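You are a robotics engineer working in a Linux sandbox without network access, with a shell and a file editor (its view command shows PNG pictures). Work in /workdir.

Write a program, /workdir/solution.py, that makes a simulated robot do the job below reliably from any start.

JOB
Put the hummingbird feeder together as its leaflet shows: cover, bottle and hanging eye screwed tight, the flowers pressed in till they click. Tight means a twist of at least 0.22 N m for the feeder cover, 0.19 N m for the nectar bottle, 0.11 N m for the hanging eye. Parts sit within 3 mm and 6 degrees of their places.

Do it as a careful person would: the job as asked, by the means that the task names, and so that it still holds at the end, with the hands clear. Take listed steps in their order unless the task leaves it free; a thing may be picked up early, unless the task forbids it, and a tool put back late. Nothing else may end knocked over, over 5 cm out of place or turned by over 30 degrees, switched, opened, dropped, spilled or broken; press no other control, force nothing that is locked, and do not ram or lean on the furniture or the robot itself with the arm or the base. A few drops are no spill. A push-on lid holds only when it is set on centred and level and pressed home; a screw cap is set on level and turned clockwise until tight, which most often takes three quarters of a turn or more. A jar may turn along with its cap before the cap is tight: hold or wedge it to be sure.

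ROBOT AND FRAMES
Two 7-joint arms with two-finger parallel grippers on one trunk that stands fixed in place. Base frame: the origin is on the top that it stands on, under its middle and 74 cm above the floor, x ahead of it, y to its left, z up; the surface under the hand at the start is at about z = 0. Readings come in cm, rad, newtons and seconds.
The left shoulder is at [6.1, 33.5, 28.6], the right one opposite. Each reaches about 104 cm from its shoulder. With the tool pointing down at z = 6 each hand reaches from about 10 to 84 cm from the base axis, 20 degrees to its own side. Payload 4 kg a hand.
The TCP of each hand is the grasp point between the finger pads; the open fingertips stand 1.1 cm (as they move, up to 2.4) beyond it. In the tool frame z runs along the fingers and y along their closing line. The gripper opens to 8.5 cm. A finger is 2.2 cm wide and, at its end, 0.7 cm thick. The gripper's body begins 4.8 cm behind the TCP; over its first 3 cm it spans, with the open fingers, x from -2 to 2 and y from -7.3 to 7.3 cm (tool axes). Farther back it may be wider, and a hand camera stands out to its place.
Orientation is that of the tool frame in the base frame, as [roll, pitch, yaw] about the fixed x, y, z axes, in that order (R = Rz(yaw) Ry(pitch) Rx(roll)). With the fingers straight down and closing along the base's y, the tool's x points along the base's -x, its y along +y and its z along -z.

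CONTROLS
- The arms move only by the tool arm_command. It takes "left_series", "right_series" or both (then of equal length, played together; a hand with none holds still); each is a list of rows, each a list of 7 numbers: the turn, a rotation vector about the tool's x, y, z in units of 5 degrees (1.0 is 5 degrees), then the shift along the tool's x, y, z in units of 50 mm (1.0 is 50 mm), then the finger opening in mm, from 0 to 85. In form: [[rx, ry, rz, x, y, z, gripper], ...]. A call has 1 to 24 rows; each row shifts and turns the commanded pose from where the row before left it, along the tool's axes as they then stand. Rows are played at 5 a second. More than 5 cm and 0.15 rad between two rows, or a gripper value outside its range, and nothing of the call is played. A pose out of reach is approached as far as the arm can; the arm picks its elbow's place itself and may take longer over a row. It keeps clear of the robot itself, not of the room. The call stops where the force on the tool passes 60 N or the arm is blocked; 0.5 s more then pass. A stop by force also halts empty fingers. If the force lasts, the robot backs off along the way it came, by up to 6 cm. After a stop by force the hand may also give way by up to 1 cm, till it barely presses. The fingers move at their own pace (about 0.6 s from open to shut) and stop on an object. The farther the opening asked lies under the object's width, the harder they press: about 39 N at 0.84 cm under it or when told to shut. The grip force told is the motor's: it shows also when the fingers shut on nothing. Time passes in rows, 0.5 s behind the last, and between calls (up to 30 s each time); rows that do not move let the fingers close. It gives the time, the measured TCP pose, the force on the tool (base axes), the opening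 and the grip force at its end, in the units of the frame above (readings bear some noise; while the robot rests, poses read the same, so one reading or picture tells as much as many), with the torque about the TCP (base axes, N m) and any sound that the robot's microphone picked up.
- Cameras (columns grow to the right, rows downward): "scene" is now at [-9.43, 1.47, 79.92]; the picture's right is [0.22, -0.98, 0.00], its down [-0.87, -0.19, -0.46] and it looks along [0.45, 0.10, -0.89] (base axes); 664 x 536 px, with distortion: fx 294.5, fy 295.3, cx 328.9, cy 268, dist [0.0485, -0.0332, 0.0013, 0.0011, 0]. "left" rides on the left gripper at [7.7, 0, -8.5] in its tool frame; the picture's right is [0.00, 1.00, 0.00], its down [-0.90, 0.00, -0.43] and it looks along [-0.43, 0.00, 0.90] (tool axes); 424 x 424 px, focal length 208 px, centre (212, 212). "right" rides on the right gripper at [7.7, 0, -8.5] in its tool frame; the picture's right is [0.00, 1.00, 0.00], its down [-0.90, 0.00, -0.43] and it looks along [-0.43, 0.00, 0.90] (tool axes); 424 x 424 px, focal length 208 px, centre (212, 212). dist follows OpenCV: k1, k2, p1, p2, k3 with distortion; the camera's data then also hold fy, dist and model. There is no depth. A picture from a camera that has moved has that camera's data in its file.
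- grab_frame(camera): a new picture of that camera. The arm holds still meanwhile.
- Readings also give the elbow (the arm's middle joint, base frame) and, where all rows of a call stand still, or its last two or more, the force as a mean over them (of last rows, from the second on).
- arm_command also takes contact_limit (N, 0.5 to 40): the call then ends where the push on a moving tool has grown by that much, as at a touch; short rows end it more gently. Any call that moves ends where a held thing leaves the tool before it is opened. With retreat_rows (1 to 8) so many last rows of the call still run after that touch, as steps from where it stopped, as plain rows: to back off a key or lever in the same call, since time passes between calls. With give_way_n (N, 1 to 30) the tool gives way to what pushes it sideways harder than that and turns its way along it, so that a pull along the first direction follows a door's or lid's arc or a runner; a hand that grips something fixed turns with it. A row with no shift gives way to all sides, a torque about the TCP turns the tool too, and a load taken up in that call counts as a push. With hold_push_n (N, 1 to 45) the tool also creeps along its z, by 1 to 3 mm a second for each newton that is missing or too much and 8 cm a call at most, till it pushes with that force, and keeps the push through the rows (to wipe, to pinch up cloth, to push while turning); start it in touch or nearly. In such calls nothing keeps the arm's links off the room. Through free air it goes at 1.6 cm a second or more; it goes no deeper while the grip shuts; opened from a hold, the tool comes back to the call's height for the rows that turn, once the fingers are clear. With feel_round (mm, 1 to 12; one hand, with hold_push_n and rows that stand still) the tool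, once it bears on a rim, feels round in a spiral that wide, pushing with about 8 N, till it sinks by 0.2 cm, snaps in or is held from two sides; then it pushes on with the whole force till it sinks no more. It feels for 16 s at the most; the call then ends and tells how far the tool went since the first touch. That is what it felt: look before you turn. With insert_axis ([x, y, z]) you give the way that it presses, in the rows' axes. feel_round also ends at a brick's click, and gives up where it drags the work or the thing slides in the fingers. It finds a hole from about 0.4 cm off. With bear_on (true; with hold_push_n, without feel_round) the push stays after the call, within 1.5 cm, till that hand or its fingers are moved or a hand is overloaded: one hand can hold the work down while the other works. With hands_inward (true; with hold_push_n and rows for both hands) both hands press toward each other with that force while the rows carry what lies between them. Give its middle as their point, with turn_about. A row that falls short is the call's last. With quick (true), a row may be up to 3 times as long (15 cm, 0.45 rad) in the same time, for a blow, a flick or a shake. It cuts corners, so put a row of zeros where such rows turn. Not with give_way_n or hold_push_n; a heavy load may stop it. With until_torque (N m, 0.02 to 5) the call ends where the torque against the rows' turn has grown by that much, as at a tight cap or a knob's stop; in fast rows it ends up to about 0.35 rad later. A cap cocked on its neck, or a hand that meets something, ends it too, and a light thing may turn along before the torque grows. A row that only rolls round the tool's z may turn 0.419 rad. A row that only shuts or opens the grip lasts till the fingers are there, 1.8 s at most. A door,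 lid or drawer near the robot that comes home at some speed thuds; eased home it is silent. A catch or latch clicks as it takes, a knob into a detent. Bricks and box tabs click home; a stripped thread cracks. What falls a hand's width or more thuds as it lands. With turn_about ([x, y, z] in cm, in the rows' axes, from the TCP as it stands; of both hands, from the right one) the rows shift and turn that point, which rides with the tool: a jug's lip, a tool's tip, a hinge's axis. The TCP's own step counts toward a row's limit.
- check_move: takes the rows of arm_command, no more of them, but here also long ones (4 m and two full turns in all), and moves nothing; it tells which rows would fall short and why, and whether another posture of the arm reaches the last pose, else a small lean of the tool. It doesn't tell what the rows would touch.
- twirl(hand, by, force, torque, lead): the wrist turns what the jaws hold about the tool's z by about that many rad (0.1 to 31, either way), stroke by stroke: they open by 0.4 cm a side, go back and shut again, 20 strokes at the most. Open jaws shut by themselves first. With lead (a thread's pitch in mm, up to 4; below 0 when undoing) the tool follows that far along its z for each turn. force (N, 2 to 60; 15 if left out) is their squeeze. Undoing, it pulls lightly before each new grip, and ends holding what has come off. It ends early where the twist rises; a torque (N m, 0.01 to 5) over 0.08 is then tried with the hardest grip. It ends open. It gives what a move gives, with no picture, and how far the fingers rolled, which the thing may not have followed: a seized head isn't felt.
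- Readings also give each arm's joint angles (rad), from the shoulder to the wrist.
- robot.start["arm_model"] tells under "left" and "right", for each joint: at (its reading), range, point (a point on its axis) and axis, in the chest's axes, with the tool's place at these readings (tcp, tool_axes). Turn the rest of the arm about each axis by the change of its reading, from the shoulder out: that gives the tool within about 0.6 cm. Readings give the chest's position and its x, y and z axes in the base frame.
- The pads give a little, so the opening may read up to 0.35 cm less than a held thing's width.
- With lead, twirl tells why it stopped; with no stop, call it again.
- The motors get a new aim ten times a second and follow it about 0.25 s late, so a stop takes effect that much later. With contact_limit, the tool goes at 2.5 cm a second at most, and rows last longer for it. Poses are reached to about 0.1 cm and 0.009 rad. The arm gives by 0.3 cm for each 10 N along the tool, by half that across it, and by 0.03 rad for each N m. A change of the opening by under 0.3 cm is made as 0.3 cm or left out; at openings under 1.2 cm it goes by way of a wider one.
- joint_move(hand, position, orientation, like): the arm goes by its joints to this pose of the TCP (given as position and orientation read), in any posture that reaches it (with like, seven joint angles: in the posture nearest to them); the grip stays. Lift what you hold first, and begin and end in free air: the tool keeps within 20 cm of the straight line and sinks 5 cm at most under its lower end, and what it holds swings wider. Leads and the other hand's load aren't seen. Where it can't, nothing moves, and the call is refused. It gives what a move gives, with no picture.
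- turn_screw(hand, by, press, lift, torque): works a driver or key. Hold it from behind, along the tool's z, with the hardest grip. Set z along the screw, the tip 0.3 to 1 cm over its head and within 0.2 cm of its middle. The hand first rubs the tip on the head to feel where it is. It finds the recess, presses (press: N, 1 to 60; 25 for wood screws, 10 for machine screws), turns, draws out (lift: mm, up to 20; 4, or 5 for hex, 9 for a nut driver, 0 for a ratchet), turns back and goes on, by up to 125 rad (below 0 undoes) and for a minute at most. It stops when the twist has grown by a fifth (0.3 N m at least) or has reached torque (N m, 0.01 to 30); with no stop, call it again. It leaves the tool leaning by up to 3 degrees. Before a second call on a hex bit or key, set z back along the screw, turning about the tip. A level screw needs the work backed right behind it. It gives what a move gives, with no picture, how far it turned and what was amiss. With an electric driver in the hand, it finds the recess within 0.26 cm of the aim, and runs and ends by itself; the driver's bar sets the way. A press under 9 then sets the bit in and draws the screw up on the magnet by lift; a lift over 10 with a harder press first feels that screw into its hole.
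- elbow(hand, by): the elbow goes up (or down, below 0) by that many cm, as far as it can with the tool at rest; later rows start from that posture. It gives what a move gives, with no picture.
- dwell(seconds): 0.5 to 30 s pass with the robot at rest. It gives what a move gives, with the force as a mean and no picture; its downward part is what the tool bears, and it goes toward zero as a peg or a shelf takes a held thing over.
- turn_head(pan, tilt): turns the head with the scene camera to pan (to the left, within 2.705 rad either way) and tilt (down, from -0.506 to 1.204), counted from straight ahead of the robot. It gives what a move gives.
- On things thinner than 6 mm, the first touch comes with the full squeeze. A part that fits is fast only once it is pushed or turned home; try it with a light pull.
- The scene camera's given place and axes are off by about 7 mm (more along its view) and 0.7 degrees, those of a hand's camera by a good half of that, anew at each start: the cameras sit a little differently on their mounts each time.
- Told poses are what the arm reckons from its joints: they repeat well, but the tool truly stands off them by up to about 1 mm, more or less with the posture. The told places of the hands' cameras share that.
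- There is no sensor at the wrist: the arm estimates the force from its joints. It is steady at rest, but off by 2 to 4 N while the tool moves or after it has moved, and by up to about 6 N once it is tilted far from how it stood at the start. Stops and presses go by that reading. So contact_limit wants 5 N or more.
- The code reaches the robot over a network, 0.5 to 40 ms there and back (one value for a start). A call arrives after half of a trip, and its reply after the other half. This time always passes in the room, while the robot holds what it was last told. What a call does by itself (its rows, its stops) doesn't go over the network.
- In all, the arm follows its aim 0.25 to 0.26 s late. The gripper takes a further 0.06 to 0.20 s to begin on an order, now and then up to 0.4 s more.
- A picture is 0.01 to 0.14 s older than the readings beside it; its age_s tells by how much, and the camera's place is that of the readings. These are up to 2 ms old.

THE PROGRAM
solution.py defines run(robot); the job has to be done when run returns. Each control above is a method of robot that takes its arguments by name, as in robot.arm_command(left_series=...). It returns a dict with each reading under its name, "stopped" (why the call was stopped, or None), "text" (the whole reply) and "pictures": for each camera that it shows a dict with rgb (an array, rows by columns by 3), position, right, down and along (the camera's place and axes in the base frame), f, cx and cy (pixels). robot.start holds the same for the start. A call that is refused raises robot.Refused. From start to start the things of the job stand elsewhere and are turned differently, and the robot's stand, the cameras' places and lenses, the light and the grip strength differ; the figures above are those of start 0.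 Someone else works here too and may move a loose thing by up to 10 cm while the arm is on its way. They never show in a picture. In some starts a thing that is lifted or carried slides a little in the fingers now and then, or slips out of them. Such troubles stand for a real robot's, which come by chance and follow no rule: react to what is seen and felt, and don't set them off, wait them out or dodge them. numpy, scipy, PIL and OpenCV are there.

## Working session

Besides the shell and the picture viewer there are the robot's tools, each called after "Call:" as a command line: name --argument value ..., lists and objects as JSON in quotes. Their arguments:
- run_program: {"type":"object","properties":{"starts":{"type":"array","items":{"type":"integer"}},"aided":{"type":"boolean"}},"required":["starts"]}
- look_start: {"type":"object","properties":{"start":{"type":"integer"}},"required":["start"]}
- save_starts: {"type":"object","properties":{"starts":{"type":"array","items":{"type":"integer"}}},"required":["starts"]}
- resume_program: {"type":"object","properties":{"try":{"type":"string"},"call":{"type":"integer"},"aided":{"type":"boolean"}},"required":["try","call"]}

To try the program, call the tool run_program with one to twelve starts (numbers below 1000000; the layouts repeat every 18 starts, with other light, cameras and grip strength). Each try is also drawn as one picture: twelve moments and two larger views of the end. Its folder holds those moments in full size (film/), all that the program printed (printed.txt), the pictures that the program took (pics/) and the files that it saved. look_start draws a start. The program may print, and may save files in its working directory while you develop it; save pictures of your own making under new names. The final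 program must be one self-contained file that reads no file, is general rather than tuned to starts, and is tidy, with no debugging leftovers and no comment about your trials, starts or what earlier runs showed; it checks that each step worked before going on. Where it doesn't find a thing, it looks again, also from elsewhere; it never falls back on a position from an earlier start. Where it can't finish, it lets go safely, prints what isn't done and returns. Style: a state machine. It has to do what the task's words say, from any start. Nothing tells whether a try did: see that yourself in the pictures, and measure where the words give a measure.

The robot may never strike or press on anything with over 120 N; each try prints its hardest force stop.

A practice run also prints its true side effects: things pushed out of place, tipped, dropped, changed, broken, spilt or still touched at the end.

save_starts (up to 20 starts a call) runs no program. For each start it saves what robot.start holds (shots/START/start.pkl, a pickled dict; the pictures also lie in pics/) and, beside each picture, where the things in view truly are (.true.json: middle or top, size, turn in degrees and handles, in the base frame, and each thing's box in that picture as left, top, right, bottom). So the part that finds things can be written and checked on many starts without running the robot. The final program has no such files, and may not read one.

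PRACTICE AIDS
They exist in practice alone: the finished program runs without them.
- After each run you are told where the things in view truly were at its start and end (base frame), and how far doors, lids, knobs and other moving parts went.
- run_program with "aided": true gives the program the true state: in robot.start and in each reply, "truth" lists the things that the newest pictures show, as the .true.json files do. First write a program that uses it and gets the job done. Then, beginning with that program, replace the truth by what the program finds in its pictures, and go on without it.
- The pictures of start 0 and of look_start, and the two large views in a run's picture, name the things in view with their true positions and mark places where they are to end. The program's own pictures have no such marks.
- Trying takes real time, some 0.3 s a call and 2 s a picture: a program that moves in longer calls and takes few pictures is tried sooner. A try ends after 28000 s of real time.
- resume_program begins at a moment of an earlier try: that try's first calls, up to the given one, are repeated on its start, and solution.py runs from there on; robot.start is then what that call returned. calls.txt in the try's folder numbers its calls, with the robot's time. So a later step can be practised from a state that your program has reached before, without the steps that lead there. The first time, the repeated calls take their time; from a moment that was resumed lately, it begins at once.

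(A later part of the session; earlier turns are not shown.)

```bash
cd /workdir && cat src/c_vision.py src/d_finding.py | head -c 29000
```

```text
# ---------------------------------------------------------------- shapes, as lists of coloured convex pieces

RED, YELLOW, BRASS, WHITE, GLASS, STEEL, HOLE, TEAL, HIDDEN = range(1, 10)
FRINGES = np.array([0.4, 0.4, 1.0, 0.4, 1.5, 0.4, 0.4, 0.4, 0.4])
HOLE_RING = 4.3
HOLE_ANGLES = np.arange(5) * TURN / 5


def drum(colour, low, high, radius, top_radius=None, at=0.0):
    count = 48 if radius > 2 else 20
    circle = heading(np.arange(count) * TURN / count)
    return [(colour, np.vstack([circle * radius + UP * low, circle * (top_radius or radius) + UP * high]) + at)]


def corners(xs, ys, zs):
    return np.array([(x, y, z) for x in xs for y in ys for z in zs], float)


def hoop(colour, low, high, inner, outer, count=40):
    ends = [heading(vec(k, k + 1) * TURN / count) for k in range(count)]
    return [(colour, np.vstack([end * r + UP * z for r in (inner, outer) for z in (low, high)])) for end in ends]


def wire_loop(colour, height, radius, wire, count=14):
    """A torus that stands in the x-z plane."""
    section = heading(np.arange(10) * TURN / 10) * wire + [radius, 0, 0]
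    sections = [section @ rot([0, TURN * k / count, 0]).T + UP * height for k in range(count + 1)]
    return [(colour, np.vstack(pair)) for pair in zip(sections, sections[1:])]


def shifted(shape, by):
    return [(colour, points + by) for colour, points in shape]


def gripper_pieces(gap):
    """Convex sets of points, in the tool frame, that cover what the gripper hides from its own camera."""
    tip, y = finger_tip(gap), gap / 2
    pad = corners((-1.15, 1.15), (y, y + 1.4), (tip - 0.6, tip - 3.9))
    knuckle = corners((-1.4, 1.4), (y, y + 3.1), (tip - 4.3, tip - 5.6))
    link, root = corners((-2, 2), (y - 0.4, y + 1.2), (tip - 3, tip - 4.2)), corners((-2, 2), (0.6, 6.6), (-6, -8))
    side = [np.vstack([corners((-1.1, 1.1), (y, y + 0.8), (tip,)), pad]), np.vstack([pad[1::2], knuckle]),
            np.vstack([link, knuckle, root])]
    body = np.vstack([corners((-2, 2), (-2.2, 2.2), (-4.6,)), corners((-3, 3), (-4.2, 4.2), (-6.5, -8))])
    return side + [points * [1, -1, 1] for points in side] + [body]


BOARD_SHAPE = [(TEAL, corners((-17, 17), (-35, 35), (-0.8, 0)))]
LEAFLET_SHAPE = [(WHITE, np.array([(z / 2, y, z) for y in (-21, 21) for z in (0.6, 26.5)]))]
HOLDER_SHAPE = hoop(WHITE, 1.2, 1.5, 1.7, 2.1, 24)
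SLEEVE_SHAPE = hoop(WHITE, 1.1, 1.3, 0.42, 0.92, 12)
BASIN_SHAPE = drum(RED, 0, 0.6, 6.3) + drum(RED, 0.6, 3.4, 5.65)
HOOPS_SHAPE = hoop(RED, 0.25, 1, 5.8, 6.32) + hoop(RED, 0.15, 1, 7.82, 8.45)
RING_SHAPE = HOOPS_SHAPE + [(RED, corners((6.2, 7.9), (-0.22, 0.22), (0.4, 0.9)) @ rot(UP * angle).T)
                            for angle in HOLE_ANGLES]
LID_SHAPE = drum(RED, 0, 1.4, 6.26) + drum(RED, 1.4, 3.4, 2.1)
HOLE_SHAPES = [drum(HOLE, 1.4, 1.4, 0.36, at=heading(angle) * HOLE_RING) for angle in HOLE_ANGLES]
COVER_SHAPE = sum(HOLE_SHAPES, LID_SHAPE)
BLOSSOM_SHAPE = drum(WHITE, 1.65, 2.25, 1.22) + drum(YELLOW, 2.05, 2.3, 0.51) + drum(YELLOW, 2.3, 2.4, 0.51, 0.25)
FLOWER_SHAPE = drum(YELLOW, 0, 1.15, 0.35) + drum(WHITE, 1.15, 1.65, 0.55, 1.2) + BLOSSOM_SHAPE
CAP_SHAPE = drum(RED, 12.15, 13.02, 2.86) + drum(RED, 13.02, 13.3, 2.86, 2.6)
GLASS_SHAPE = (drum(GLASS, 0.05, 0.2, 1.45, 1.57) + drum(GLASS, 0.2, 2.2, 1.57) + drum(GLASS, 2.2, 3.9, 1.57, 2.69)
               + drum(GLASS, 3.9, 4.6, 2.69, 2.84) + drum(GLASS, 4.6, 12.15, 2.84))
STUD_SHAPE = drum(STEEL, 13.3, 16.7, 0.26)
BOTTLE_SHAPE = GLASS_SHAPE + CAP_SHAPE + STUD_SHAPE
MOAT_SHAPE = drum(RED, 0, 2.2, 2.45, 2.71)
EYE_SHAPE = drum(BRASS, 0, 1.9, 0.77) + wire_loop(BRASS, 3.17, 1.19, 0.3)


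# ---------------------------------------------------------------- pictures

def ramp(values, zero, one):
    return np.clip((values - zero) / (one - zero), 0, 1)


def disc(size):
    return cv2.getStructuringElement(cv2.MORPH_ELLIPSE, (size, size))


def sample(image, pixels):
    """The image, read between its pixels."""
    grid = pixels.reshape(-1, pixels.shape[-2], 2).astype(np.float32)
    values = cv2.remap(image, grid, None, cv2.INTER_LINEAR, borderMode=cv2.BORDER_REPLICATE)
    return values.reshape(pixels.shape[:-1] + image.shape[2:])


class Camera:
    """What is learnt about a hand camera: how it sits on its mount, and its colour cast."""

    def __init__(self):
        self.mount = Pose(np.zeros(3), np.eye(3))
        self.cast = None
        self.calibrated = False


class View:
    """One picture of a hand camera."""

    def __init__(self, picture, camera, tool, gap):
        self.camera, self.tool = camera, tool
        axes = np.stack([picture['right'], picture['down'], picture['along']], 1)
        self.told = Pose(vec(*picture['position']), Rotation.from_matrix(axes).as_matrix())
        self.focal, self.centre = picture['f'], vec(picture['cx'], picture['cy'])
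        self.rgb = cv2.GaussianBlur(picture['rgb'].astype(np.float32), (0, 0), 0.6) + 4
        self.size = np.array(self.rgb.shape[1::-1])
        self.colours = self.classify()
        self.blind = np.zeros(self.rgb.shape[:2], np.uint8)
        for points in gripper_pieces(gap):
            cv2.fillConvexPoly(self.blind, cv2.convexHull(np.int32(self.project(tool.place(points)))), 1)
        self.blind = cv2.dilate(self.blind, np.ones((5, 5) if camera.calibrated else (21, 21))) > 0

    def classify(self):
        """For each colour, how well every pixel matches it."""
        red, green, blue = cv2.split(self.rgb)
        warm, cool = np.log(red / green), np.log(blue / green)
        teal = (warm < -0.35) & (np.abs(cool) < 0.3)
        if self.camera.cast is None and teal.mean() > 0.05:
            self.camera.cast = np.median(warm[teal]) + 0.55, np.median(cool[teal])
        cast = self.camera.cast or (0, 0)
        warm, cool = warm - cast[0], cool - cast[1]
        rosy = warm + 1.2 * np.minimum(cool, 0)
        around = cv2.morphologyEx(red, cv2.MORPH_CLOSE, disc(19))
        rough = cv2.morphologyEx(np.log(green), cv2.MORPH_GRADIENT, disc(3))
        wood = ramp(warm, -0.1, 0.02) * ramp(cool, -0.55, -0.42) * ramp(rough, 0.3, 0.15)
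        wood = cv2.dilate(cv2.erode(wood, disc(7)), disc(9))
        light = green / np.percentile(green, 80)
        white = ramp(warm, -0.42, -0.2) * ramp(warm - cool, 0.36, 0.2) * ramp(light, 0.15, 0.35)
        by_white = cv2.dilate(cv2.erode(white, disc(3)), disc(13)) * (1 - wood)
        yellow = np.maximum(ramp(-cool, 0.38, 0.65), ramp(-cool, 0.15, 0.4) * by_white)
        brass = np.maximum(ramp(warm, -0.4, -0.15) * ramp(cool, -0.05, -0.18), ramp(cool, -0.13, -0.25))
        return {RED: 0.75 * ramp(rosy, 0.06, 0.24) + 0.25 * ramp(rosy, 0.25, 0.7),
                YELLOW: yellow * ramp(warm, 0.75, 0.55),
                BRASS: brass * ramp(warm, 0.75, 0.55) * (1 - wood),
                WHITE: white,
                GLASS: ramp(warm, -0.48, -0.38) * ramp(warm, 0.08, -0.02) * ramp(light, 0.45, 0.7),
                STEEL: ramp(warm, -0.4, -0.15) * ramp(warm, 0.7, 0.25) * ramp(cool, -0.25, -0.1),
                HOLE: ramp(red / around, 0.85, 0.45),
                TEAL: ramp(warm, -0.15, -0.4)}

    @property
    def pose(self):
        return self.told @ self.camera.mount

    def carried_to(self, tool):
        """The same camera with the hand at another pose, to tell what would be in sight from there."""
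        view = copy(self)
        view.tool, view.told = tool, tool @ self.tool.inverse() @ self.told
        return view

    def without(self, thing):
        """The same picture, blind to where the thing shows."""
        view = copy(self)
        view.blind = cv2.dilate(self.paint([thing])[0], np.ones((3, 3))) > 0
        return view

    def project(self, points):
        pose = self.pose
        local = (points - pose.p) @ pose.R
        return local[..., :2] / np.maximum(local[..., 2:], 0.3) * self.focal + self.centre

    def inside(self, pixels):
        return ((pixels > 2) & (pixels < self.size - 3)).all(-1)

    def paint(self, things):
        """A picture of the things, (shape, pose) each: per pixel the nearest piece's colour, plus 16 for
        all things but the first; and the outline of each of the first thing's pieces."""
        labels, pieces, outlines = np.zeros(self.size[::-1], np.uint8), [], []
        eye = self.pose.p
        for number, (shape, pose) in enumerate(things):
            points = pose.place(np.vstack([piece for _, piece in shape]))
            pixels, first = self.project(points).astype(np.float32), 0
            if number == 0:
                floor = points[:, 2].min() + 0.3
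            for colour, piece in shape:
                hull = first + cv2.convexHull(pixels[first:first + len(piece)], returnPoints=False)[:, 0]
                depth = np.linalg.norm(pose.p + pose.axis * (piece[0, 2] + piece[-1, 2]) / 2 - eye)
                if number and points[hull, 2].max() < floor:
                    depth += 1000
                pieces.append((depth, colour + 16 * (number > 0 and colour != HIDDEN), pixels[hull]))
                first += len(piece)
                if number == 0 and colour != HIDDEN:
                    outlines.append((colour, points[hull], pixels[hull]))
        for _, label, polygon in sorted(pieces, key=lambda piece: -piece[0]):
            cv2.fillConvexPoly(labels, np.round(polygon * 8).astype(np.int32), label, shift=3)
        labels[self.blind] = HIDDEN
        return labels, outlines

    def contrast(self, things):
        """Per colour of the first thing: how much better it fills its silhouette than the border round it,
        and how many pixels of it are in sight."""
        labels, outlines = self.paint(things)
        extent = np.vstack([pixels for _, _, pixels in outlines])
        (left, top), (right, bottom) = np.clip([extent.min(0) - 6, extent.max(0) + 6], 0, self.size).astype(int)
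        labels, result = labels[top:bottom, left:right], {}
        for colour in {colour for colour, _, _ in outlines}:
            own, seen = labels == colour, self.colours[colour][top:bottom, left:right]
            if own.sum() > 3:
                border = cv2.dilate(own.astype(np.uint8), np.ones((7, 7))) & (labels % 16 != colour) & (labels != HIDDEN)
                result[colour] = seen[own].mean() - seen[border > 0].sum() / max(border.sum(), 1), own.sum()
        return result

    def contour(self, things):
        """Points on the first thing's visible contour, with their outward normals in the picture and colours."""
        labels, outlines = self.paint(things)
        colours = np.concatenate([np.full(len(points), colour) for colour, points, _ in outlines])
        starts, ends = (np.vstack([np.roll(points, -k, 0) for _, points, _ in outlines]) for k in (0, 1))
        tips = self.project(np.stack([starts, ends]))
        sides, in_frame = tips[1] - tips[0], ((tips.max(0) > 0) & (tips.min(0) < self.size)).all(1)
        lengths = np.minimum(np.linalg.norm(sides, axis=1), self.size.sum()) * in_frame
        along = np.arange(0.1, lengths.sum(), max(1.5, lengths.sum() / 2500))
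        side = np.searchsorted(np.cumsum(lengths), along)
        share = (np.cumsum(lengths)[side] - along) / lengths[side]
        points = ends[side] + (starts - ends)[side] * share[:, None]
        normals, colours, pixels = unit(sides[side][:, ::-1] * [1, -1]), colours[side], self.project(points)
        inner, outer = (labels[tuple(np.clip(np.round(pixels + normals * way), 0, self.size - 1).astype(int).T[::-1])]
                        for way in (-0.8, 1.8))
        free = self.inside(pixels) & (inner == colours) & (outer % 16 != colours) & (outer != HIDDEN)
        return points[free], normals[free], colours[free]

    def edges(self, points, normals, colours, reach):
        """For each contour point, how far along its normal the picture has a matching edge, and how clear it is."""
        steps = np.arange(-reach - 1.5, reach + 1.6, 0.5)
        pixels = self.project(points)[:, None] + normals[:, None] * steps[:, None]
        rgb, match = sample(self.rgb, pixels), np.zeros(pixels.shape[:2])
        for colour in set(colours):
            match[colours == colour] = sample(self.colours[colour], pixels[colours == colour])
        change = np.linalg.norm(rgb[:, 2:-4] - rgb[:, 4:-2], axis=-1) / rgb[:, 3:-3].max(-1) ** 0.25
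        gate = ramp(match[:, :-6] - match[:, 6:], 0.1, 0.5)
        strength, steps, rows = change * gate, steps[3:-3], np.arange(len(points))
        peaks = strength[:, 1:-1] * (strength[:, 1:-1] >= np.maximum(strength[:, :-2], strength[:, 2:]))
        best = 1 + (peaks * np.exp(-0.7 * (steps[1:-1] / reach) ** 2)).argmax(1)
        before, peak, after = (strength[rows, best + k] for k in (-1, 0, 1))
        offset = steps[best] + 0.25 * np.clip((after - before) / np.maximum(2 * peak - before - after, 1e-6), -2, 2)
        return offset, gate[rows, best] * (peaks.max(1) > 0)


def nudged(pose, change):
    return Pose(pose.p + change[:3], rot(change[3:]) @ pose.R)


def fit(shape, prior, spread, views, others=(), start=None, axes=np.eye(6), reaches=(8, 5, 3, 2), mount_spread=None):
    """The pose at which the shape's contour lies best on the edges in the views, and the share of the contour
    that the views confirm. `spread` tells how far it may be from the prior: shifts and turns along `axes`.
    With a `mount_spread` the camera's place on its mount is corrected too. Each colour may show wider or
    narrower than it is by about its fringe, in pixels."""
    pose, camera = start or prior, views[0].camera
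    stiffness = block_diag(axes @ np.diag(1 / np.square(spread)) @ axes.T, np.diag(1 / FRINGES ** 2),
                           np.diag(1 / np.square(mount_spread or [])))
    for reach in reaches:
        rows = []
        for view in views:
            points, normals, colours = view.contour([(shape, pose), *others])
            if len(points):
                eye = view.pose
                local = (points - eye.p) @ eye.R
                slope = np.c_[normals, -(normals * local[:, :2]).sum(1) / local[:, 2]] * view.focal / local[:, 2:]
                pull = slope @ eye.R.T
                rows.append(np.c_[pull, np.cross(points - pose.p, pull), np.eye(HIDDEN)[colours],
                                  -slope, -np.cross(local, slope), *view.edges(points, normals, colours, reach),
                                  1 / np.sqrt(1 + np.bincount(colours)[colours] / 6)])
        if not rows:
            return prior, 0.0
        slopes, (offsets, clear, share) = np.vstack(rows)[:, :len(stiffness)], np.vstack(rows)[:, -3:].T
        astray = np.r_[pose.p - prior.p, rotvec(pose.R @ prior.R.T), np.zeros(HIDDEN),
                       camera.mount.p, rotvec(camera.mount.R)][:len(stiffness)]
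        miss = offsets
        for width in (reach, reach / 2, reach / 3, reach / 3):
            weights = clear * share / 0.6 ** 2 / (1 + (miss / max(width, 1.0)) ** 2) ** 2
            change = np.linalg.solve(slopes.T * weights @ slopes + stiffness,
                                     slopes.T @ (weights * offsets) - stiffness @ astray)
            miss = offsets - slopes @ change
        pose = nudged(pose, change[:6])
        if mount_spread:
            camera.mount = camera.mount @ Pose(change[-6:-3], rot(change[-3:]))
    return pose, float(np.average((clear > 0.5) & (np.abs(miss) < 1.1), weights=share))


# ---------------------------------------------------------------- the parts

@dataclass
class Rest:
    """A way in which a part can lie: its lean, a point on its axis and that point's height over the support,
    the inner and outer radius of the patch of colour that it then shows, and the turns worth trying."""
    lean: float
    anchor: float
    height: float
    band: tuple
    turns: np.ndarray = (0.0,)

    def pose(self, spot, support, turn):
        R = rot(UP * turn) @ rot([self.lean, 0, 0])
        return Pose(vec(*spot[:2], support + self.height) - R[:, 2] * self.anchor, R)


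DOUBTFUL = 0.7
CONVINCING = 0.62
FIFTH_ROUND = np.arange(8) * TURN / 40
ALL_ROUND = np.arange(24) * TURN / 24
FINELY_ROUND = np.arange(360) * TURN / 360


@dataclass(eq=False)
class Grasp:
    """A way to hold a part: at `height` on its axis, with the tool tilted from that axis, rolled round it and
    spun round its own. The point held lies `depth` behind the fingertips, `aside` of the pads' middle and
    `outward` of the axis."""
    height: float
    width: float
    opening: float
    tilt: float
    depth: float
    aside: float = 0.0
    cost: float = 0.0
    rolls: np.ndarray = tuple(ALL_ROUND)
    outward: float = 0.0
    spin: float = 0.0
    margin: float = 0.1

    @property
    def is_round(self):
        return len(self.rolls) >= len(ALL_ROUND)

    @property
    def release(self):
        return min(self.opening, self.width + 1.2)

    @property
    def cramped(self):
        """The same grasp for a narrow place: the fingers open less, and their tips may graze."""
        rolls = FINELY_ROUND[::5] if self.is_round else self.rolls
        return replace(self, opening=min(self.opening, self.width + 0.8), rolls=rolls, margin=-0.2)

    def tool(self, roll):
        """The tool's pose in the part's frame."""
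        R = tool_axes(roll, self.tilt) @ rot(UP * self.spin)
        return Pose(UP * self.height + R @ [self.aside, self.outward, self.depth - finger_tip(self.width)], R)

    def nearest_roll(self, pose, tool):
        """The roll at which a part with this pose is gripped with the least turn of the tool."""
        rolls = FINELY_ROUND if self.is_round else self.rolls
        return max(rolls, key=lambda roll: np.trace(pose.R @ self.tool(roll).R @ tool.R.T))


def both_ways(height, width, opening, *ways):
    """Grasps from rows of tilt, depth, aside and cost, with the camera on the high side or on the low side."""
    return [Grasp(height, width, opening, sign * tilt, depth, sign * aside, cost + 0.1 * (sign < 0))
            for tilt, depth, aside, cost in ways for sign in ((1, -1) if tilt else (1,))]


@dataclass(eq=False)
class Kind:
    """A kind of part. `profile` holds the top and the radius of each of its sections; it is taken to rest askew
    where that explains a share of its contour greater by `steadiness`; `marks` are the colours it is known by."""
    name: str
    shape: list
    colour: int
    profile: list
    rests: list
    grasps: list = ()
    least_score: float = 0.35
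    steadiness: float = 0.08
    marks: tuple = range(HIDDEN)

    @property
    def length(self):
        return self.profile[-1][0]

    @property
    def radius(self):
        return max(radius for _, radius in self.profile)

    @property
    def rims(self):
        """Points on the part's outside, in its own frame."""
        lows = [0] + [top for top, _ in self.profile]
        return np.vstack([heading(ALL_ROUND[::2]) * radius + UP * z for low, (top, radius) in zip(lows, self.profile)
                          for z in np.linspace(low, top, 2 + int((top - low) / 4))])


BASIN = Kind('nectar basin', BASIN_SHAPE, RED, [(0.6, 6.3), (3.4, 5.7)], [Rest(0, 2, 2, (0, 6.3))], steadiness=1)
RING = Kind('perch ring', RING_SHAPE, RED, [(1, 8.5)], [Rest(0, 0.7, 0.7, (5.7, 8.5), FIFTH_ROUND)],
            [Grasp(0.6, 0.72, 1.4, 0, 0.25, rolls=HOLE_ANGLES + TURN / 10 + side * np.pi / 2, outward=side * 8.15)
             for side in (1, -1)])
COVER = Kind('feeder cover', COVER_SHAPE, RED, [(1.4, 6.25), (3.4, 2.1)], [Rest(0, 1.2, 1.2, (0, 6.3), FIFTH_ROUND)],
             both_ways(2.6, 4.2, 6, (0, 0.85, 0, 0), (0.35, 0.6, 0.3, 2)))
FLOWER = Kind('flower', FLOWER_SHAPE, YELLOW, [(1.15, 0.35), (2.4, 1.25)],
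              [Rest(0, 2.3, 2.3, (0, 0.6)), Rest(1.07, 0.6, 0.58, (0, 0.6), ALL_ROUND),
               Rest(np.pi / 2, 0.6, 1.2, (0, 0.6), ALL_ROUND), Rest(np.pi, 0.5, 1.9, (0, 0.6))],
              both_ways(1.98, 2.45, 3.7, (0, 0.45, 0, 0), (0.3, 0.4, 0.6, 0.3), (0.55, 0.36, 0.68, 0.6),
                        (0.8, 0.33, 0.68, 1), (0.85, 0.35, -0.2, 1.5), (1.1, 0.45, 0, 1.5), (1.35, 0.6, 0, 2),
                        (1.57, 0.7, 0, 2), (1.95, 0.5, 0.2, 2.5), (2.35, 0.3, 0, 3))
              + both_ways(0.4, 0.68, 2, (2.35, 0.28, -0.35, 3.2)), 0.3, 0.15)
BOTTLE = Kind('nectar bottle', BOTTLE_SHAPE, RED, [(2.2, 1.55), (13.25, 2.88), (16.7, 0.3)],
              [Rest(0, 13, 13, (0, 2.9)), Rest(np.pi / 2, 12.65, 2.85, (0, 1.2), ALL_ROUND)],
              both_ways(12.65, 5.75, 7.6, (0, 1.8, 0, 0))
              + [grasp for height, cost in ((8.2, 1), (6.6, 1.2), (10, 1.4)) for grasp in both_ways(
                  height, 5.65, 7.2, (1.1, 0.9, 0, cost), (1.33, 0.9, 0, cost + 0.1), (1.57, 0.9, 0, cost + 0.2))
                 + both_ways(height, 5.65, 7.2, (1.9, 0.9, 0, cost + 0.8))], 0.17)
MOAT = Kind('ant moat', MOAT_SHAPE, RED, [(2.2, 2.7)],
            [Rest(0, 1.6, 1.6, (0, 2.7)), Rest(1.48, 1.1, 2.6, (0, 2), ALL_ROUND), Rest(np.pi, 1.1, 1.1, (0, 2.7))],
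            both_ways(1.5, 5.35, 6.8, (0, 0.9, 0, 0), (0.35, 0.8, 0.2, 0.4), (0.75, 0.7, 0.3, 1), (1.0, 0.7, 0.3, 1.5),
                      (1.57, 0.9, 0, 2)) + both_ways(0.8, 5.1, 6.8, (2.35, 0.6, 0, 2.5)))
EYE = Kind('hanging eye', EYE_SHAPE, BRASS, [(1.9, 0.8), (4.8, 1.5)],
           [Rest(0, 2.4, 2.4, (0, 1.5), ALL_ROUND[:12]), Rest(1.76, 2.4, 0.7, (0, 2), ALL_ROUND)],
           [Grasp(3.3, 0.63, 4.2, tilt, 0.9 - abs(tilt), cost=abs(tilt), rolls=(0, np.pi)) for tilt in (0, 0.4, -0.4)]
           + both_ways(0.8, 1.58, 3.2, (1.57, 0.6, 0, 1), (1.4, 0.45, -0.1, 1.1), (1.76, 0.6, 0, 1.2),
                       (1.57, 0.4, 0, 1.5), (2.0, 0.35, 0, 2), (1.15, 0.3, -0.33, 2.2))
           + [Grasp(2.33, 4.62, 5.8, tilt, 0.68, aside, 3 + abs(aside) / 2, FINELY_ROUND[::5], spin=spin)
              for tilt, aside, spin in product((1.5, 1.76), (0, 0.4, -0.4, 0.8, -0.8), (1.57, -1.57))], 0.5)
SLEEVE_FLOOR = 0.2
HOLDER = Kind('holder', HOLDER_SHAPE, WHITE, [(1.5, 2.1)], [Rest(0, 1.5, 1.5, (1.6, 2.2))], (), 0.15, 1)
SLEEVE = Kind('sleeve', SLEEVE_SHAPE, WHITE, [(1.3, 0.95)], [Rest(0, 1.3, 1.3, (0, 0.9))], (), 0.15, 1)


@dataclass(eq=False)
class Part:
    kind: Kind
    pose: Pose
    score: float = 0.0

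    @property
    def middle(self):
        return self.pose.place(UP * self.kind.length / 2)

    @property
    def thing(self):
        return self.kind.shape, self.pose

    @property
    def blocks(self):
        """Upright cylinders that cover the part."""
        blocks, low, slope = [], 0, np.sin(self.pose.lean)
        for top, radius in self.kind.profile:
            steps = np.linspace(low, top, 2 + int((top - low) * slope / radius))
            blocks += [block(point, point[2] + radius * slope, radius=radius) for point in self.pose.place(np.outer(steps, UP))]
            low = top
        return blocks


# ---------------------------------------------------------------- finding things

def mosaic(views, colour, xs, ys, height, known=()):
    """How well the level plane at this height matches the colour, where no known thing hides it."""
    grid = np.stack([*np.meshgrid(xs, ys, indexing='ij'), np.full((len(xs), len(ys)), height)], -1)
    total, count = np.zeros((2, len(xs), len(ys)))
    for view in views:
        pixels = view.project(grid)
        hidden = cv2.dilate((view.paint(known)[0] > 0).astype(np.float32), np.ones((3, 3)))
        seen = view.inside(pixels) * (1 - sample(hidden, pixels))
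        total, count = total + seen * sample(view.colours[colour], pixels), count + seen
    return total / np.maximum(count, 1)


def spots(views, colour, band, height, area, known):
    """The places at which a round patch or a band of the colour stands out, the clearest first."""
    cell = 0.25
    xs, ys = (np.arange(low, high, cell) for low, high in zip(*area))
    steps = np.arange(-int((band[1] + 1.6) / cell), int((band[1] + 1.6) / cell) + 1) * cell
    radii = np.hypot(*np.meshgrid(steps, steps))
    patch = (radii >= band[0]) & (radii <= band[1])
    border = ((radii > band[1] + 0.5) & (radii < band[1] + 1.6)) | (radii < band[0] - 0.7)
    response = cv2.filter2D(mosaic(views, colour, xs, ys, height, known), -1,
                            patch / patch.sum() - border / border.sum(), borderType=cv2.BORDER_CONSTANT)
    peaks = np.argwhere((response >= cv2.dilate(response, np.ones((9, 9)))) & (response > 0.06))
    return [vec(xs[i], ys[j]) for i, j in sorted(peaks, key=lambda peak: -response[tuple(peak)])]


def clearest(views, part, count):
    """The views that show most of the part."""
    def worth(view):
        pixels = view.project(part.pose.place(part.kind.rims))
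        columns, rows = np.clip(pixels, 0, view.size - 1).astype(int).T
        return np.mean(view.inside(pixels) & ~view.blind[rows, columns]) ** 2 / np.linalg.norm(view.pose.p - part.middle)
    return [view for view in sorted(views, key=worth, reverse=True)[:count] if worth(view) > 0.003]


def likeness(thing, views, others=(), marks=range(HIDDEN), unseen=0.0):
    """How well the views show the thing's colours where they should be: 1 is perfect."""
    results = [view.contrast([thing, *others]) for view in views]
    means = [np.average([result[colour][0] for result in results if colour in result],
                        weights=[result[colour][1] for result in results if colour in result])
             for colour in marks if any(colour in result for result in results)]
    return (np.mean(means) + np.min(means)) / 2 if means else unseen


class Table:
    """The board, what is fixed on it, and the zones round it that the arms keep out of."""

    def __init__(self, views):
        xs, ys = np.arange(0, 75, 0.25), np.arange(-50, 75, 0.25)
        teal = mosaic(views, TEAL, xs, ys, BOARD_TOP)
        inner, outer = (cv2.boxFilter(teal, -1, tuple((8 * (BOARD_HALF[::-1] + rim) + 1).astype(int)), normalize=False,
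                                      borderType=cv2.BORDER_CONSTANT) for rim in (0, 1))
        i, j = np.unravel_index((2 * inner - outer).argmax(), teal.shape)
        self.board, share = fit(BOARD_SHAPE, Pose(vec(xs[i], ys[j], BOARD_TOP), np.eye(3)), [1, 1, *[1e-3] * 4], views)
        if share < 0.05:
            raise Setback('the board is not in sight')
        self.leaflet, _ = fit(LEAFLET_SHAPE, self.board.moved(vec(17.7, 0, -BOARD_TOP)), [0.1, 3, *[1e-3] * 4], views,
                              reaches=(30, 20, 10, 5, 3))
        self.holder = Part(HOLDER, self.board.moved(vec(11.5, -30, 0)))
        self.sleeves = [Part(SLEEVE, self.board.moved(vec(-7.05, 12.5 + 5 * k, 0))) for k in range(5)]
        self.deck = None
        x, y = self.board.p[:2]
        self.area = (0, y - 46), (x + 32, y + 46)
        self.surroundings = [block((x, y + 50), 11.5, (19, 13.3)), block((x + 8, y - 47.3), 3.6, (11.5, 9.2)),
                             block((x - 11.9, y - 44), 3.3, (4.6, 6.5)),
                             block((x + 62, y - 8), 17, (30, 41)), block((x + 62, y - 8), 42, (21, 41))]
        self.surroundings += [block(self.leaflet.p + [low / 2 + 10, 0, 0], top, (10, 21))
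                              for low, top in pairwise((0, 1.5, 3, 4.5, 6, 8, 10, 12, 15, 18, 21, 24, 27))]
        self.blocks = self.surroundings + [block((x, y), BOARD_TOP, BOARD_HALF), block((x + 2.5, y - 31), 2.5, radius=0.3)]

    def support(self, point, kind=None):
        """The height of what bears a part at this point; `deck` is the middle of the mounted cover's top."""
        if kind in (FLOWER, MOAT, EYE) and self.deck is not None and flat_distance(point, self.deck) < COVER.radius:
            return self.deck[2]
        if kind is FLOWER and any(flat_distance(point, sleeve.middle) < 0.5 for sleeve in self.sleeves):
            return BOARD_TOP + SLEEVE_FLOOR
        return BOARD_TOP if (np.abs(point[:2] - self.board.p[:2]) < BOARD_HALF).all() else TABLE_TOP

    def is_open(self, spot):
        return clearance(np.array([[*spot[:2], 1.0, 0.0]]), self.surroundings) > 0


def measure(part, views, table, others=(), reaches=(8, 5, 3, 2)):
    """Fits the part near its pose; it is taken to rest flat wherever the pictures agree with that."""
    kind = part.kind
    rest = min(kind.rests, key=lambda rest: abs(rest.lean - part.pose.lean))
    shape, to_anchor = shifted(kind.shape, -UP * rest.anchor), Pose(UP * rest.anchor, np.eye(3))
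    start = part.pose @ to_anchor
    across = np.cross(UP, start.axis) if 0.5 < rest.lean < 2.5 else start.R[:, 0]
    flat = rest.pose(start.p, table.support(start.p, kind), bearing(across)) @ to_anchor
    firm_spread, tips = [2, 2, 0.03, 0.005, 0.005, 0.5], kind.steadiness < 1
    loose, share = fit(shape, flat, [2, 2, 0.6, 0.2, 0.2, 0.5] if tips else firm_spread, views, others,
                       start if tips else flat, reaches=reaches)
    flat = Pose(vec(*loose.p[:2], table.support(loose.p, kind) + rest.height), flat.R)
    firm, firm_share = fit(shape, flat, firm_spread, views, others, loose, reaches=(4, 3, 2))
    if share < firm_share + kind.steadiness * (1 if np.linalg.norm(loose.axis - firm.axis) > 0.1 else 2):
        loose, share = firm, firm_share
    sunk = TABLE_TOP - min(lo
```

```bash
cd /workdir && cat src/c_vision.py src/d_finding.py | tail -c +29001; cat src/e_scene.py
```

```text
ose.place(points)[:, 2].min() for _, points in shape)
    sight = views[-1].pose.p - loose.p
    pose = loose.moved(sight * max(sunk, 0) / max(sight[2], 5)) @ to_anchor.inverse()
    return Part(kind, pose, likeness((kind.shape, pose), views, others, kind.marks) * (0.5 + share / 2))


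def search(kind, views, table, known, area, count=6, floor=0.6, scenery=None):
    """The parts of this kind that the views show in the area, resting at about the height `floor`, the clearest
    first. They are not looked for where the `scenery` shows, which is the known parts unless it is given."""
    found, scenery = [], (scenery or [part.thing for part in known]) + [(LEAFLET_SHAPE, table.leaflet)]
    for rest in kind.rests:
        height = floor + rest.height + 0.5 * kind.radius * np.sin(rest.lean)
        for spot in list(filter(table.is_open, spots(views, kind.colour, rest.band, height, area, scenery)))[:count]:
            guesses = [Part(kind, rest.pose(spot, table.support(spot, kind), turn)) for turn in rest.turns]
            near = clearest(views, guesses[0], 3)
            others = [part.thing for part in known if flat_distance(part.middle, spot) < 22]
            guesses.sort(key=lambda guess: -likeness(guess.thing, near[:2], others))
            found += [measure(guess, near, table, others) for guess in guesses[:2] if near]
    return distinct([part for part in found if part.score > DOUBTFUL * kind.least_score])


def distinct(finds):
    """The finds, the clearest first, without those that lie where a clearer one does."""
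    finds = sorted(finds, key=lambda part: 0.03 * part.pose.lean - part.score)
    return [part for k, part in enumerate(finds)
            if all(flat_distance(part.middle, better.middle) > 1.5 * part.kind.radius for better in finds[:k])]


def around(point, reach):
    return point[:2] - reach, point[:2] + reach


# ---------------------------------------------------------------- the feeder and what lies about

@dataclass(frozen=True)
class Mouth:
    """How a part goes into its place: how much higher it stops if it misses, how much higher it may stop and
    still be in, and how far off to the side it may be."""
    entry: float = 0.0
    proud: float = np.inf
    play: float = 0.0


@dataclass
class Joint:
    """Where a part sits on the feeder: the height of its foot over the basin's when it is set on and when it is
    home, the turns that take it home, and the share of its contour that pictures have to confirm there."""
    set_on: float
    home: float
    mouth: Mouth
    turns: float = 0.0
    least_share: float = 0.42


JOINTS = {RING: Joint(0.6, 0.6, Mouth(2.8, 0.2, 0.1)),
          COVER: Joint(2.9, 2.4, Mouth(0.5, 0.28, 0.14), 1.0, 0.62),
          FLOWER: Joint(2.6, 2.6, Mouth(1.2, 0.9, 0.3)),
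          BOTTLE: Joint(4.55, 3.85, Mouth(1.25, 0.7, 0.14), 2.3),
          MOAT: Joint(17.1, 17.1, Mouth(3.45, 1.0, 0.13)),
          EYE: Joint(19.9, 19.3, Mouth(0.65, 0.36, 0.12), 6.0, 0.3)}
STACK = RING, COVER, BOTTLE, MOAT, EYE


@dataclass(eq=False)
class Seat:
    """A place to put a part: a point of its axis (`anchor`) goes to `offset` in the carrier's frame.
    `tolls` tell for each heading of a lying part how hard it is to go on from there."""
    carrier: Part
    offset: np.ndarray
    mouth: Mouth = Mouth()
    lean: float = 0.0
    anchor: float = 0.0
    hole: int = None
    tolls: np.ndarray = (0.0,)

    @property
    def azimuths(self):
        return ALL_ROUND + (0 if self.hole is None else bearing(self.carrier.pose.R @ self.offset))

    def toll(self, pose):
        return self.tolls[round(bearing(pose.axis) / TURN * len(self.tolls)) % len(self.tolls)]

    def pose(self, angle):
        """The pose of a part that lies here with its top toward this angle."""
        R = rot(UP * (angle + np.pi / 2)) @ rot([self.lean, 0, 0])
        return Pose(self.carrier.pose.place(self.offset) - R[:, 2] * self.anchor, R)

    def tool(self, held, azimuth):
        """The tool's pose that puts a part here which has the pose `held` in the tool's frame."""
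        spin = rot(UP * np.pi / 2 * (abs(held.axis[1]) > 0.7))
        tilt = np.arctan2(spin[0] @ held.axis, -held.axis[2])
        R = tool_axes(azimuth, tilt - np.sign(tilt) * self.lean) @ spin
        if self.lean == 0:
            R = rot(np.cross(R @ held.axis, UP)) @ R
        return Pose(self.carrier.pose.place(self.offset) - R @ held.place(UP * self.anchor), R)


class Scene:
    """What is known of the things on the table. `mounted` tells for each kind of part on the feeder how many
    turns it has been given, `flowers` for each filled hole whether its flower is pressed home."""

    def __init__(self):
        self.table = None
        self.feeder = None
        self.mounted = {}
        self.tight = set()
        self.flowers = {}
        self.loose = []

    def blocks(self, without=None):
        if self.feeder is None:
            return [block((30, 0), 18, (40, 90))] + [block((58 + z / 2, 0), z + 7, (10, 90)) for z in (14, 21)]
        parts = [self.feeder, self.table.holder, *self.table.sleeves, *self.loose]
        parts += [self.on_feeder(FLOWER, hole) for hole in self.flowers]
        return self.table.blocks + [b for part in parts if part is not without for b in part.blocks]

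    def things(self, near, without=None):
        """What else may show in a picture of this place."""
        parts = [self.feeder, self.table.holder, *self.table.sleeves, *self.loose]
        return [part.thing for part in parts
                if part is not without and flat_distance(part.middle, near) < 9 + part.kind.radius + part.middle[2]]

    def upper_works(self):
        """The feeder without its red parts, beside or on which something may lie."""
        return [([(HIDDEN, np.zeros((3, 3)))] + [piece for piece in self.feeder.kind.shape if piece[0] != RED], self.feeder.pose)]

    def height(self, kind):
        joint = JOINTS[kind]
        turns = joint.turns if kind in self.tight else self.mounted.get(kind, 0)
        return np.interp(turns, (0, joint.turns), (joint.set_on, joint.home))

    def seat(self, kind, hole=None):
        beside = 0 if hole is None else heading(HOLE_ANGLES[hole]) * HOLE_RING
        return Seat(self.feeder, UP * self.height(kind) + beside, JOINTS[kind].mouth, hole=hole)

    def on_feeder(self, kind, hole=None):
        return Part(kind, self.feeder.pose @ Pose(self.seat(kind, hole).offset, np.eye(3)))

    def feeder_kind(self, without=None):
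        """The basin with what is on it so far."""
        shape, profile = list(BASIN_SHAPE), list(BASIN.profile)
        lid = sum((HOLE_SHAPES[hole] for hole in range(5) if hole not in self.flowers), LID_SHAPE)
        bottle = [(HIDDEN, points) for _, points in GLASS_SHAPE] + CAP_SHAPE + STUD_SHAPE * (MOAT not in self.mounted)
        for kind, pieces in zip(STACK, (HOOPS_SHAPE, lid, bottle, MOAT_SHAPE, [(HIDDEN, EYE_SHAPE[0][1])])):
            if kind in self.mounted and kind is not without:
                shape += shifted(pieces, UP * self.height(kind))
                profile += [(self.height(kind) + top, radius) for top, radius in kind.profile]
        for hole in self.flowers if without is not FLOWER else ():
            shape += shifted(BLOSSOM_SHAPE, self.seat(FLOWER, hole).offset)
        turns = np.arange(40) * TURN / 40 if 0 < len(self.flowers) < 5 else FIFTH_ROUND
        rest = Rest(0, 2, 2, (0, max(radius for _, radius in profile)), turns if COVER in self.mounted else (0.0,))
        return Kind('feeder', shape, RED, sorted(profile), [rest], (), 0.25, 1, (RED,))

    def mount(self, kind, turns=0.0):
        """Notes that the part is on the feeder and has been given so many turns, or with None that it is not."""
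        self.mounted = {other: given for other, given in {**self.mounted, kind: turns}.items() if given is not None}
        self.feeder.kind = self.feeder_kind()

    def plant(self, hole, pressed):
        """Notes that the hole holds a flower, or with None that it does not."""
        self.flowers = {other: state for other, state in {**self.flowers, hole: pressed}.items() if state is not None}
        self.feeder.kind = self.feeder_kind()

    def relocate(self, part, views):
        """Brings the pose of a part, the feeder or a fixture up to date; tells how far it is seen to have moved."""
        others, turns = self.things(part.middle, part), [0.0]
        views = [view for view in views if len(view.contour([part.thing, *others])[0]) > 15]
        if not views:
            return 0.0
        if part is self.feeder:
            turns = wrap(np.array(part.kind.rests[0].turns), TURN if 0 < len(self.flowers) < 5 else TURN / 5)
        turn = max(turns, key=lambda turn: likeness((part.kind.shape, part.pose.turned(UP * turn)), views, others)
                   - 0.02 * abs(turn))
        found = measure(Part(part.kind, part.pose.turned(UP * turn)), views, self.table, others)
        found.score = min(found.score, likeness(found.thing, views[-1:], others, part.kind.marks, unseen=1))
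        known, rivals = [other for other in [self.feeder, *self.loose] if other is not part], []
        if found.score < CONVINCING and len(part.kind.rests) > 1:
            rivals += search(part.kind, views, self.table, known, around(found.middle, 0.7 * part.kind.length + 2), 1,
                             self.table.support(found.middle, part.kind), self.upper_works())
        if found.score < max(part.kind.least_score, 0.6 * part.score) and part.kind not in (HOLDER, SLEEVE):
            rivals += search(part.kind, views[-1:], self.table, known, around(part.middle, 20), 3)
        for rival in distinct(rivals)[:1]:
            found = rival if rival.score > max(found.score + 0.1, part.kind.least_score) else found
        if found.score < DOUBTFUL * part.kind.least_score:
            raise Setback(f'the {part.kind.name} is not where it was')
        moved = np.linalg.norm(found.middle - part.middle) + 2 * np.linalg.norm(found.pose.axis - part.pose.axis)
        part.pose, part.score = found.pose, found.score
        return moved

    def find_mounted(self, kind, views):
        """The part as the views show it in its seat, or None if it isn't there."""
        guess, others = self.on_feeder(kind).pose, [(self.feeder_kind(kind).shape, self.feeder.pose)]
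        shape = CAP_SHAPE if kind is BOTTLE else kind.shape
        guesses = [guess.turned(UP * turn) for turn in ((0.0,) if kind is COVER else kind.rests[0].turns)]
        guess = max(guesses, key=lambda pose: likeness((shape, pose), views, others))
        pose, share = fit(shape, guess, [0.06, 0.06, 0.2, 0.015, 0.015, 0.3], views, others)
        return Part(kind, pose, share) if share > JOINTS[kind].least_share else None

    def read_feeder(self, views):
        """Corrects what is noted of the feeder: its top part may have fallen off, or the next one into its seat."""
        self.relocate(self.feeder, views)
        for kind in STACK[max(len(self.mounted) - 1, 0):len(self.mounted) + 1]:
            if kind not in self.tight:
                self.mount(kind, self.mounted.get(kind, 0.0) if self.find_mounted(kind, views) else None)
            if kind not in self.tight and (kind not in self.mounted or JOINTS[kind].turns):
                break
        others = [(self.feeder_kind(FLOWER).shape, self.feeder.pose)]
        for hole in [hole for hole in range(5) if COVER in self.tight and not self.flowers.get(hole)]:
            blossom = BLOSSOM_SHAPE, self.on_feeder(FLOWER, hole).pose
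            seen = [view.contrast([blossom, *others]).get(YELLOW, (0, 0)) for view in views]
            shown = [contrast for contrast, pixels in seen if pixels > 20]
            if shown:
                self.plant(hole, False if max(shown) > 0.1 else None)

    def find_feeder(self, views):
        self.table = Table(views)
        feeders = search(self.feeder.kind, views, self.table, [], around(self.feeder.middle, 18), 3)
        if not feeders:
            raise Setback('the feeder is not in sight')
        self.feeder.pose = min(feeders, key=lambda found: flat_distance(found.middle, self.feeder.middle)).pose

    def missing(self, kind):
        """How many parts of this kind are still to go on the feeder and have not been seen clearly."""
        wanted = 5 - len(self.flowers) if kind is FLOWER else int(kind not in self.mounted)
        return wanted - sum(part.kind is kind and part.score > kind.least_score for part in self.loose)

    def take_stock(self, views):
        """Looks for the missing parts; tells whether all have been seen clearly by now."""
        if COVER in self.tight:
            self.table.deck = self.on_feeder(COVER).pose.place(UP * COVER.profile[0][0])
        for kind in filter(self.missing, (*STACK, FLOWER)):
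            doubtful = [part for part in self.loose if part.kind is kind and part.score <= kind.least_score]
            known, count = [part for part in self.loose if part not in doubtful], self.missing(kind)
            found = search(kind, views, self.table, [self.feeder, *known], self.table.area, 5 + 2 * count)
            if COVER in self.tight and kind in (FLOWER, EYE):
                for floor, reach in ((self.table.deck[2], COVER.radius), (BOARD_TOP + 0.5, RING.radius + 1)):
                    found += search(kind, views, self.table, [self.feeder, *known], around(self.feeder.middle, reach), 2,
                                    floor, self.upper_works())
            self.loose = known + distinct(found + doubtful)[:count]
        return not any(map(self.missing, (*STACK, FLOWER)))

    def shows_well(self, part):
        """Whether the part is seen as exactly as its seat demands; brass stands out only against the board."""
        ends = part.pose.place([0 * UP, part.kind.length * UP])
        return part.kind is not EYE or all(self.table.support(end, EYE) == BOARD_TOP for end in ends)

    def in_way_of_ring(self):
        return [part for part in self.loose if part.kind is not RING
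                and flat_distance(part.pose.place(part.kind.rims), self.feeder.middle).min() < RING.radius + 0.3]

    def stands(self, part):
        """Seats away from the feeder in which a part of this kind stands upright."""
        if part.kind is BOTTLE:
            return [Seat(self.table.holder, 0 * UP, Mouth(1.5, 0.8, 0.25))]
        if part.kind is FLOWER:
            return [Seat(sleeve, SLEEVE_FLOOR * UP, Mouth(1.1, 0.6, 0.12)) for sleeve in self.table.sleeves[1:] if all(
                flat_distance(other.middle, sleeve.middle) > (1 if other is part else other.kind.radius + 2.5)
                for other in [self.feeder, *self.loose])]
        return self.free_spots(part, part.kind.rests[0])

    def beds(self, part):
        """Seats in which a part of this kind lies on its side."""
        return [seat for rest in part.kind.rests if 0.5 < rest.lean < 2.5 for seat in self.free_spots(part, rest)]

    def free_spots(self, part, rest):
        """The roomiest places on the board, for the part at this rest."""
        board, kind = self.table.board, part.kind
        grid = corners(np.arange(-8, 7, 2), np.arange(-26, 27, 2), (0,))
        blocks = [b for b in self.blocks(part) if b[5] > BOARD_TOP] + [block(self.feeder.middle, 9, radius=9)]
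        spheres = np.c_[board.place(grid) + [0, 0, 0.1], np.zeros(len(grid))][:, None]
        room = np.minimum(clearance(spheres + [0, 0, 99, 0], [(*b[:5], 200) for b in blocks]),
                          (BOARD_HALF - np.abs(grid[:, :2])).min(1)) - max(kind.radius, np.sin(rest.lean) * kind.length / 2)
        spots = []
        while len(spots) < 4 and room.max() > (2.5 if spots else 0.5):
            spots.append(grid[room.argmax()])
            room[flat_distance(grid, spots[-1]) < 10] = 0
        anchor = kind.length / 2 if rest.lean else 0
        height = rest.height + (anchor - rest.anchor) * np.cos(rest.lean) + 0.25
        return [Seat(Part(None, board), spot + UP * height, lean=rest.lean, anchor=anchor) for spot in spots]
```

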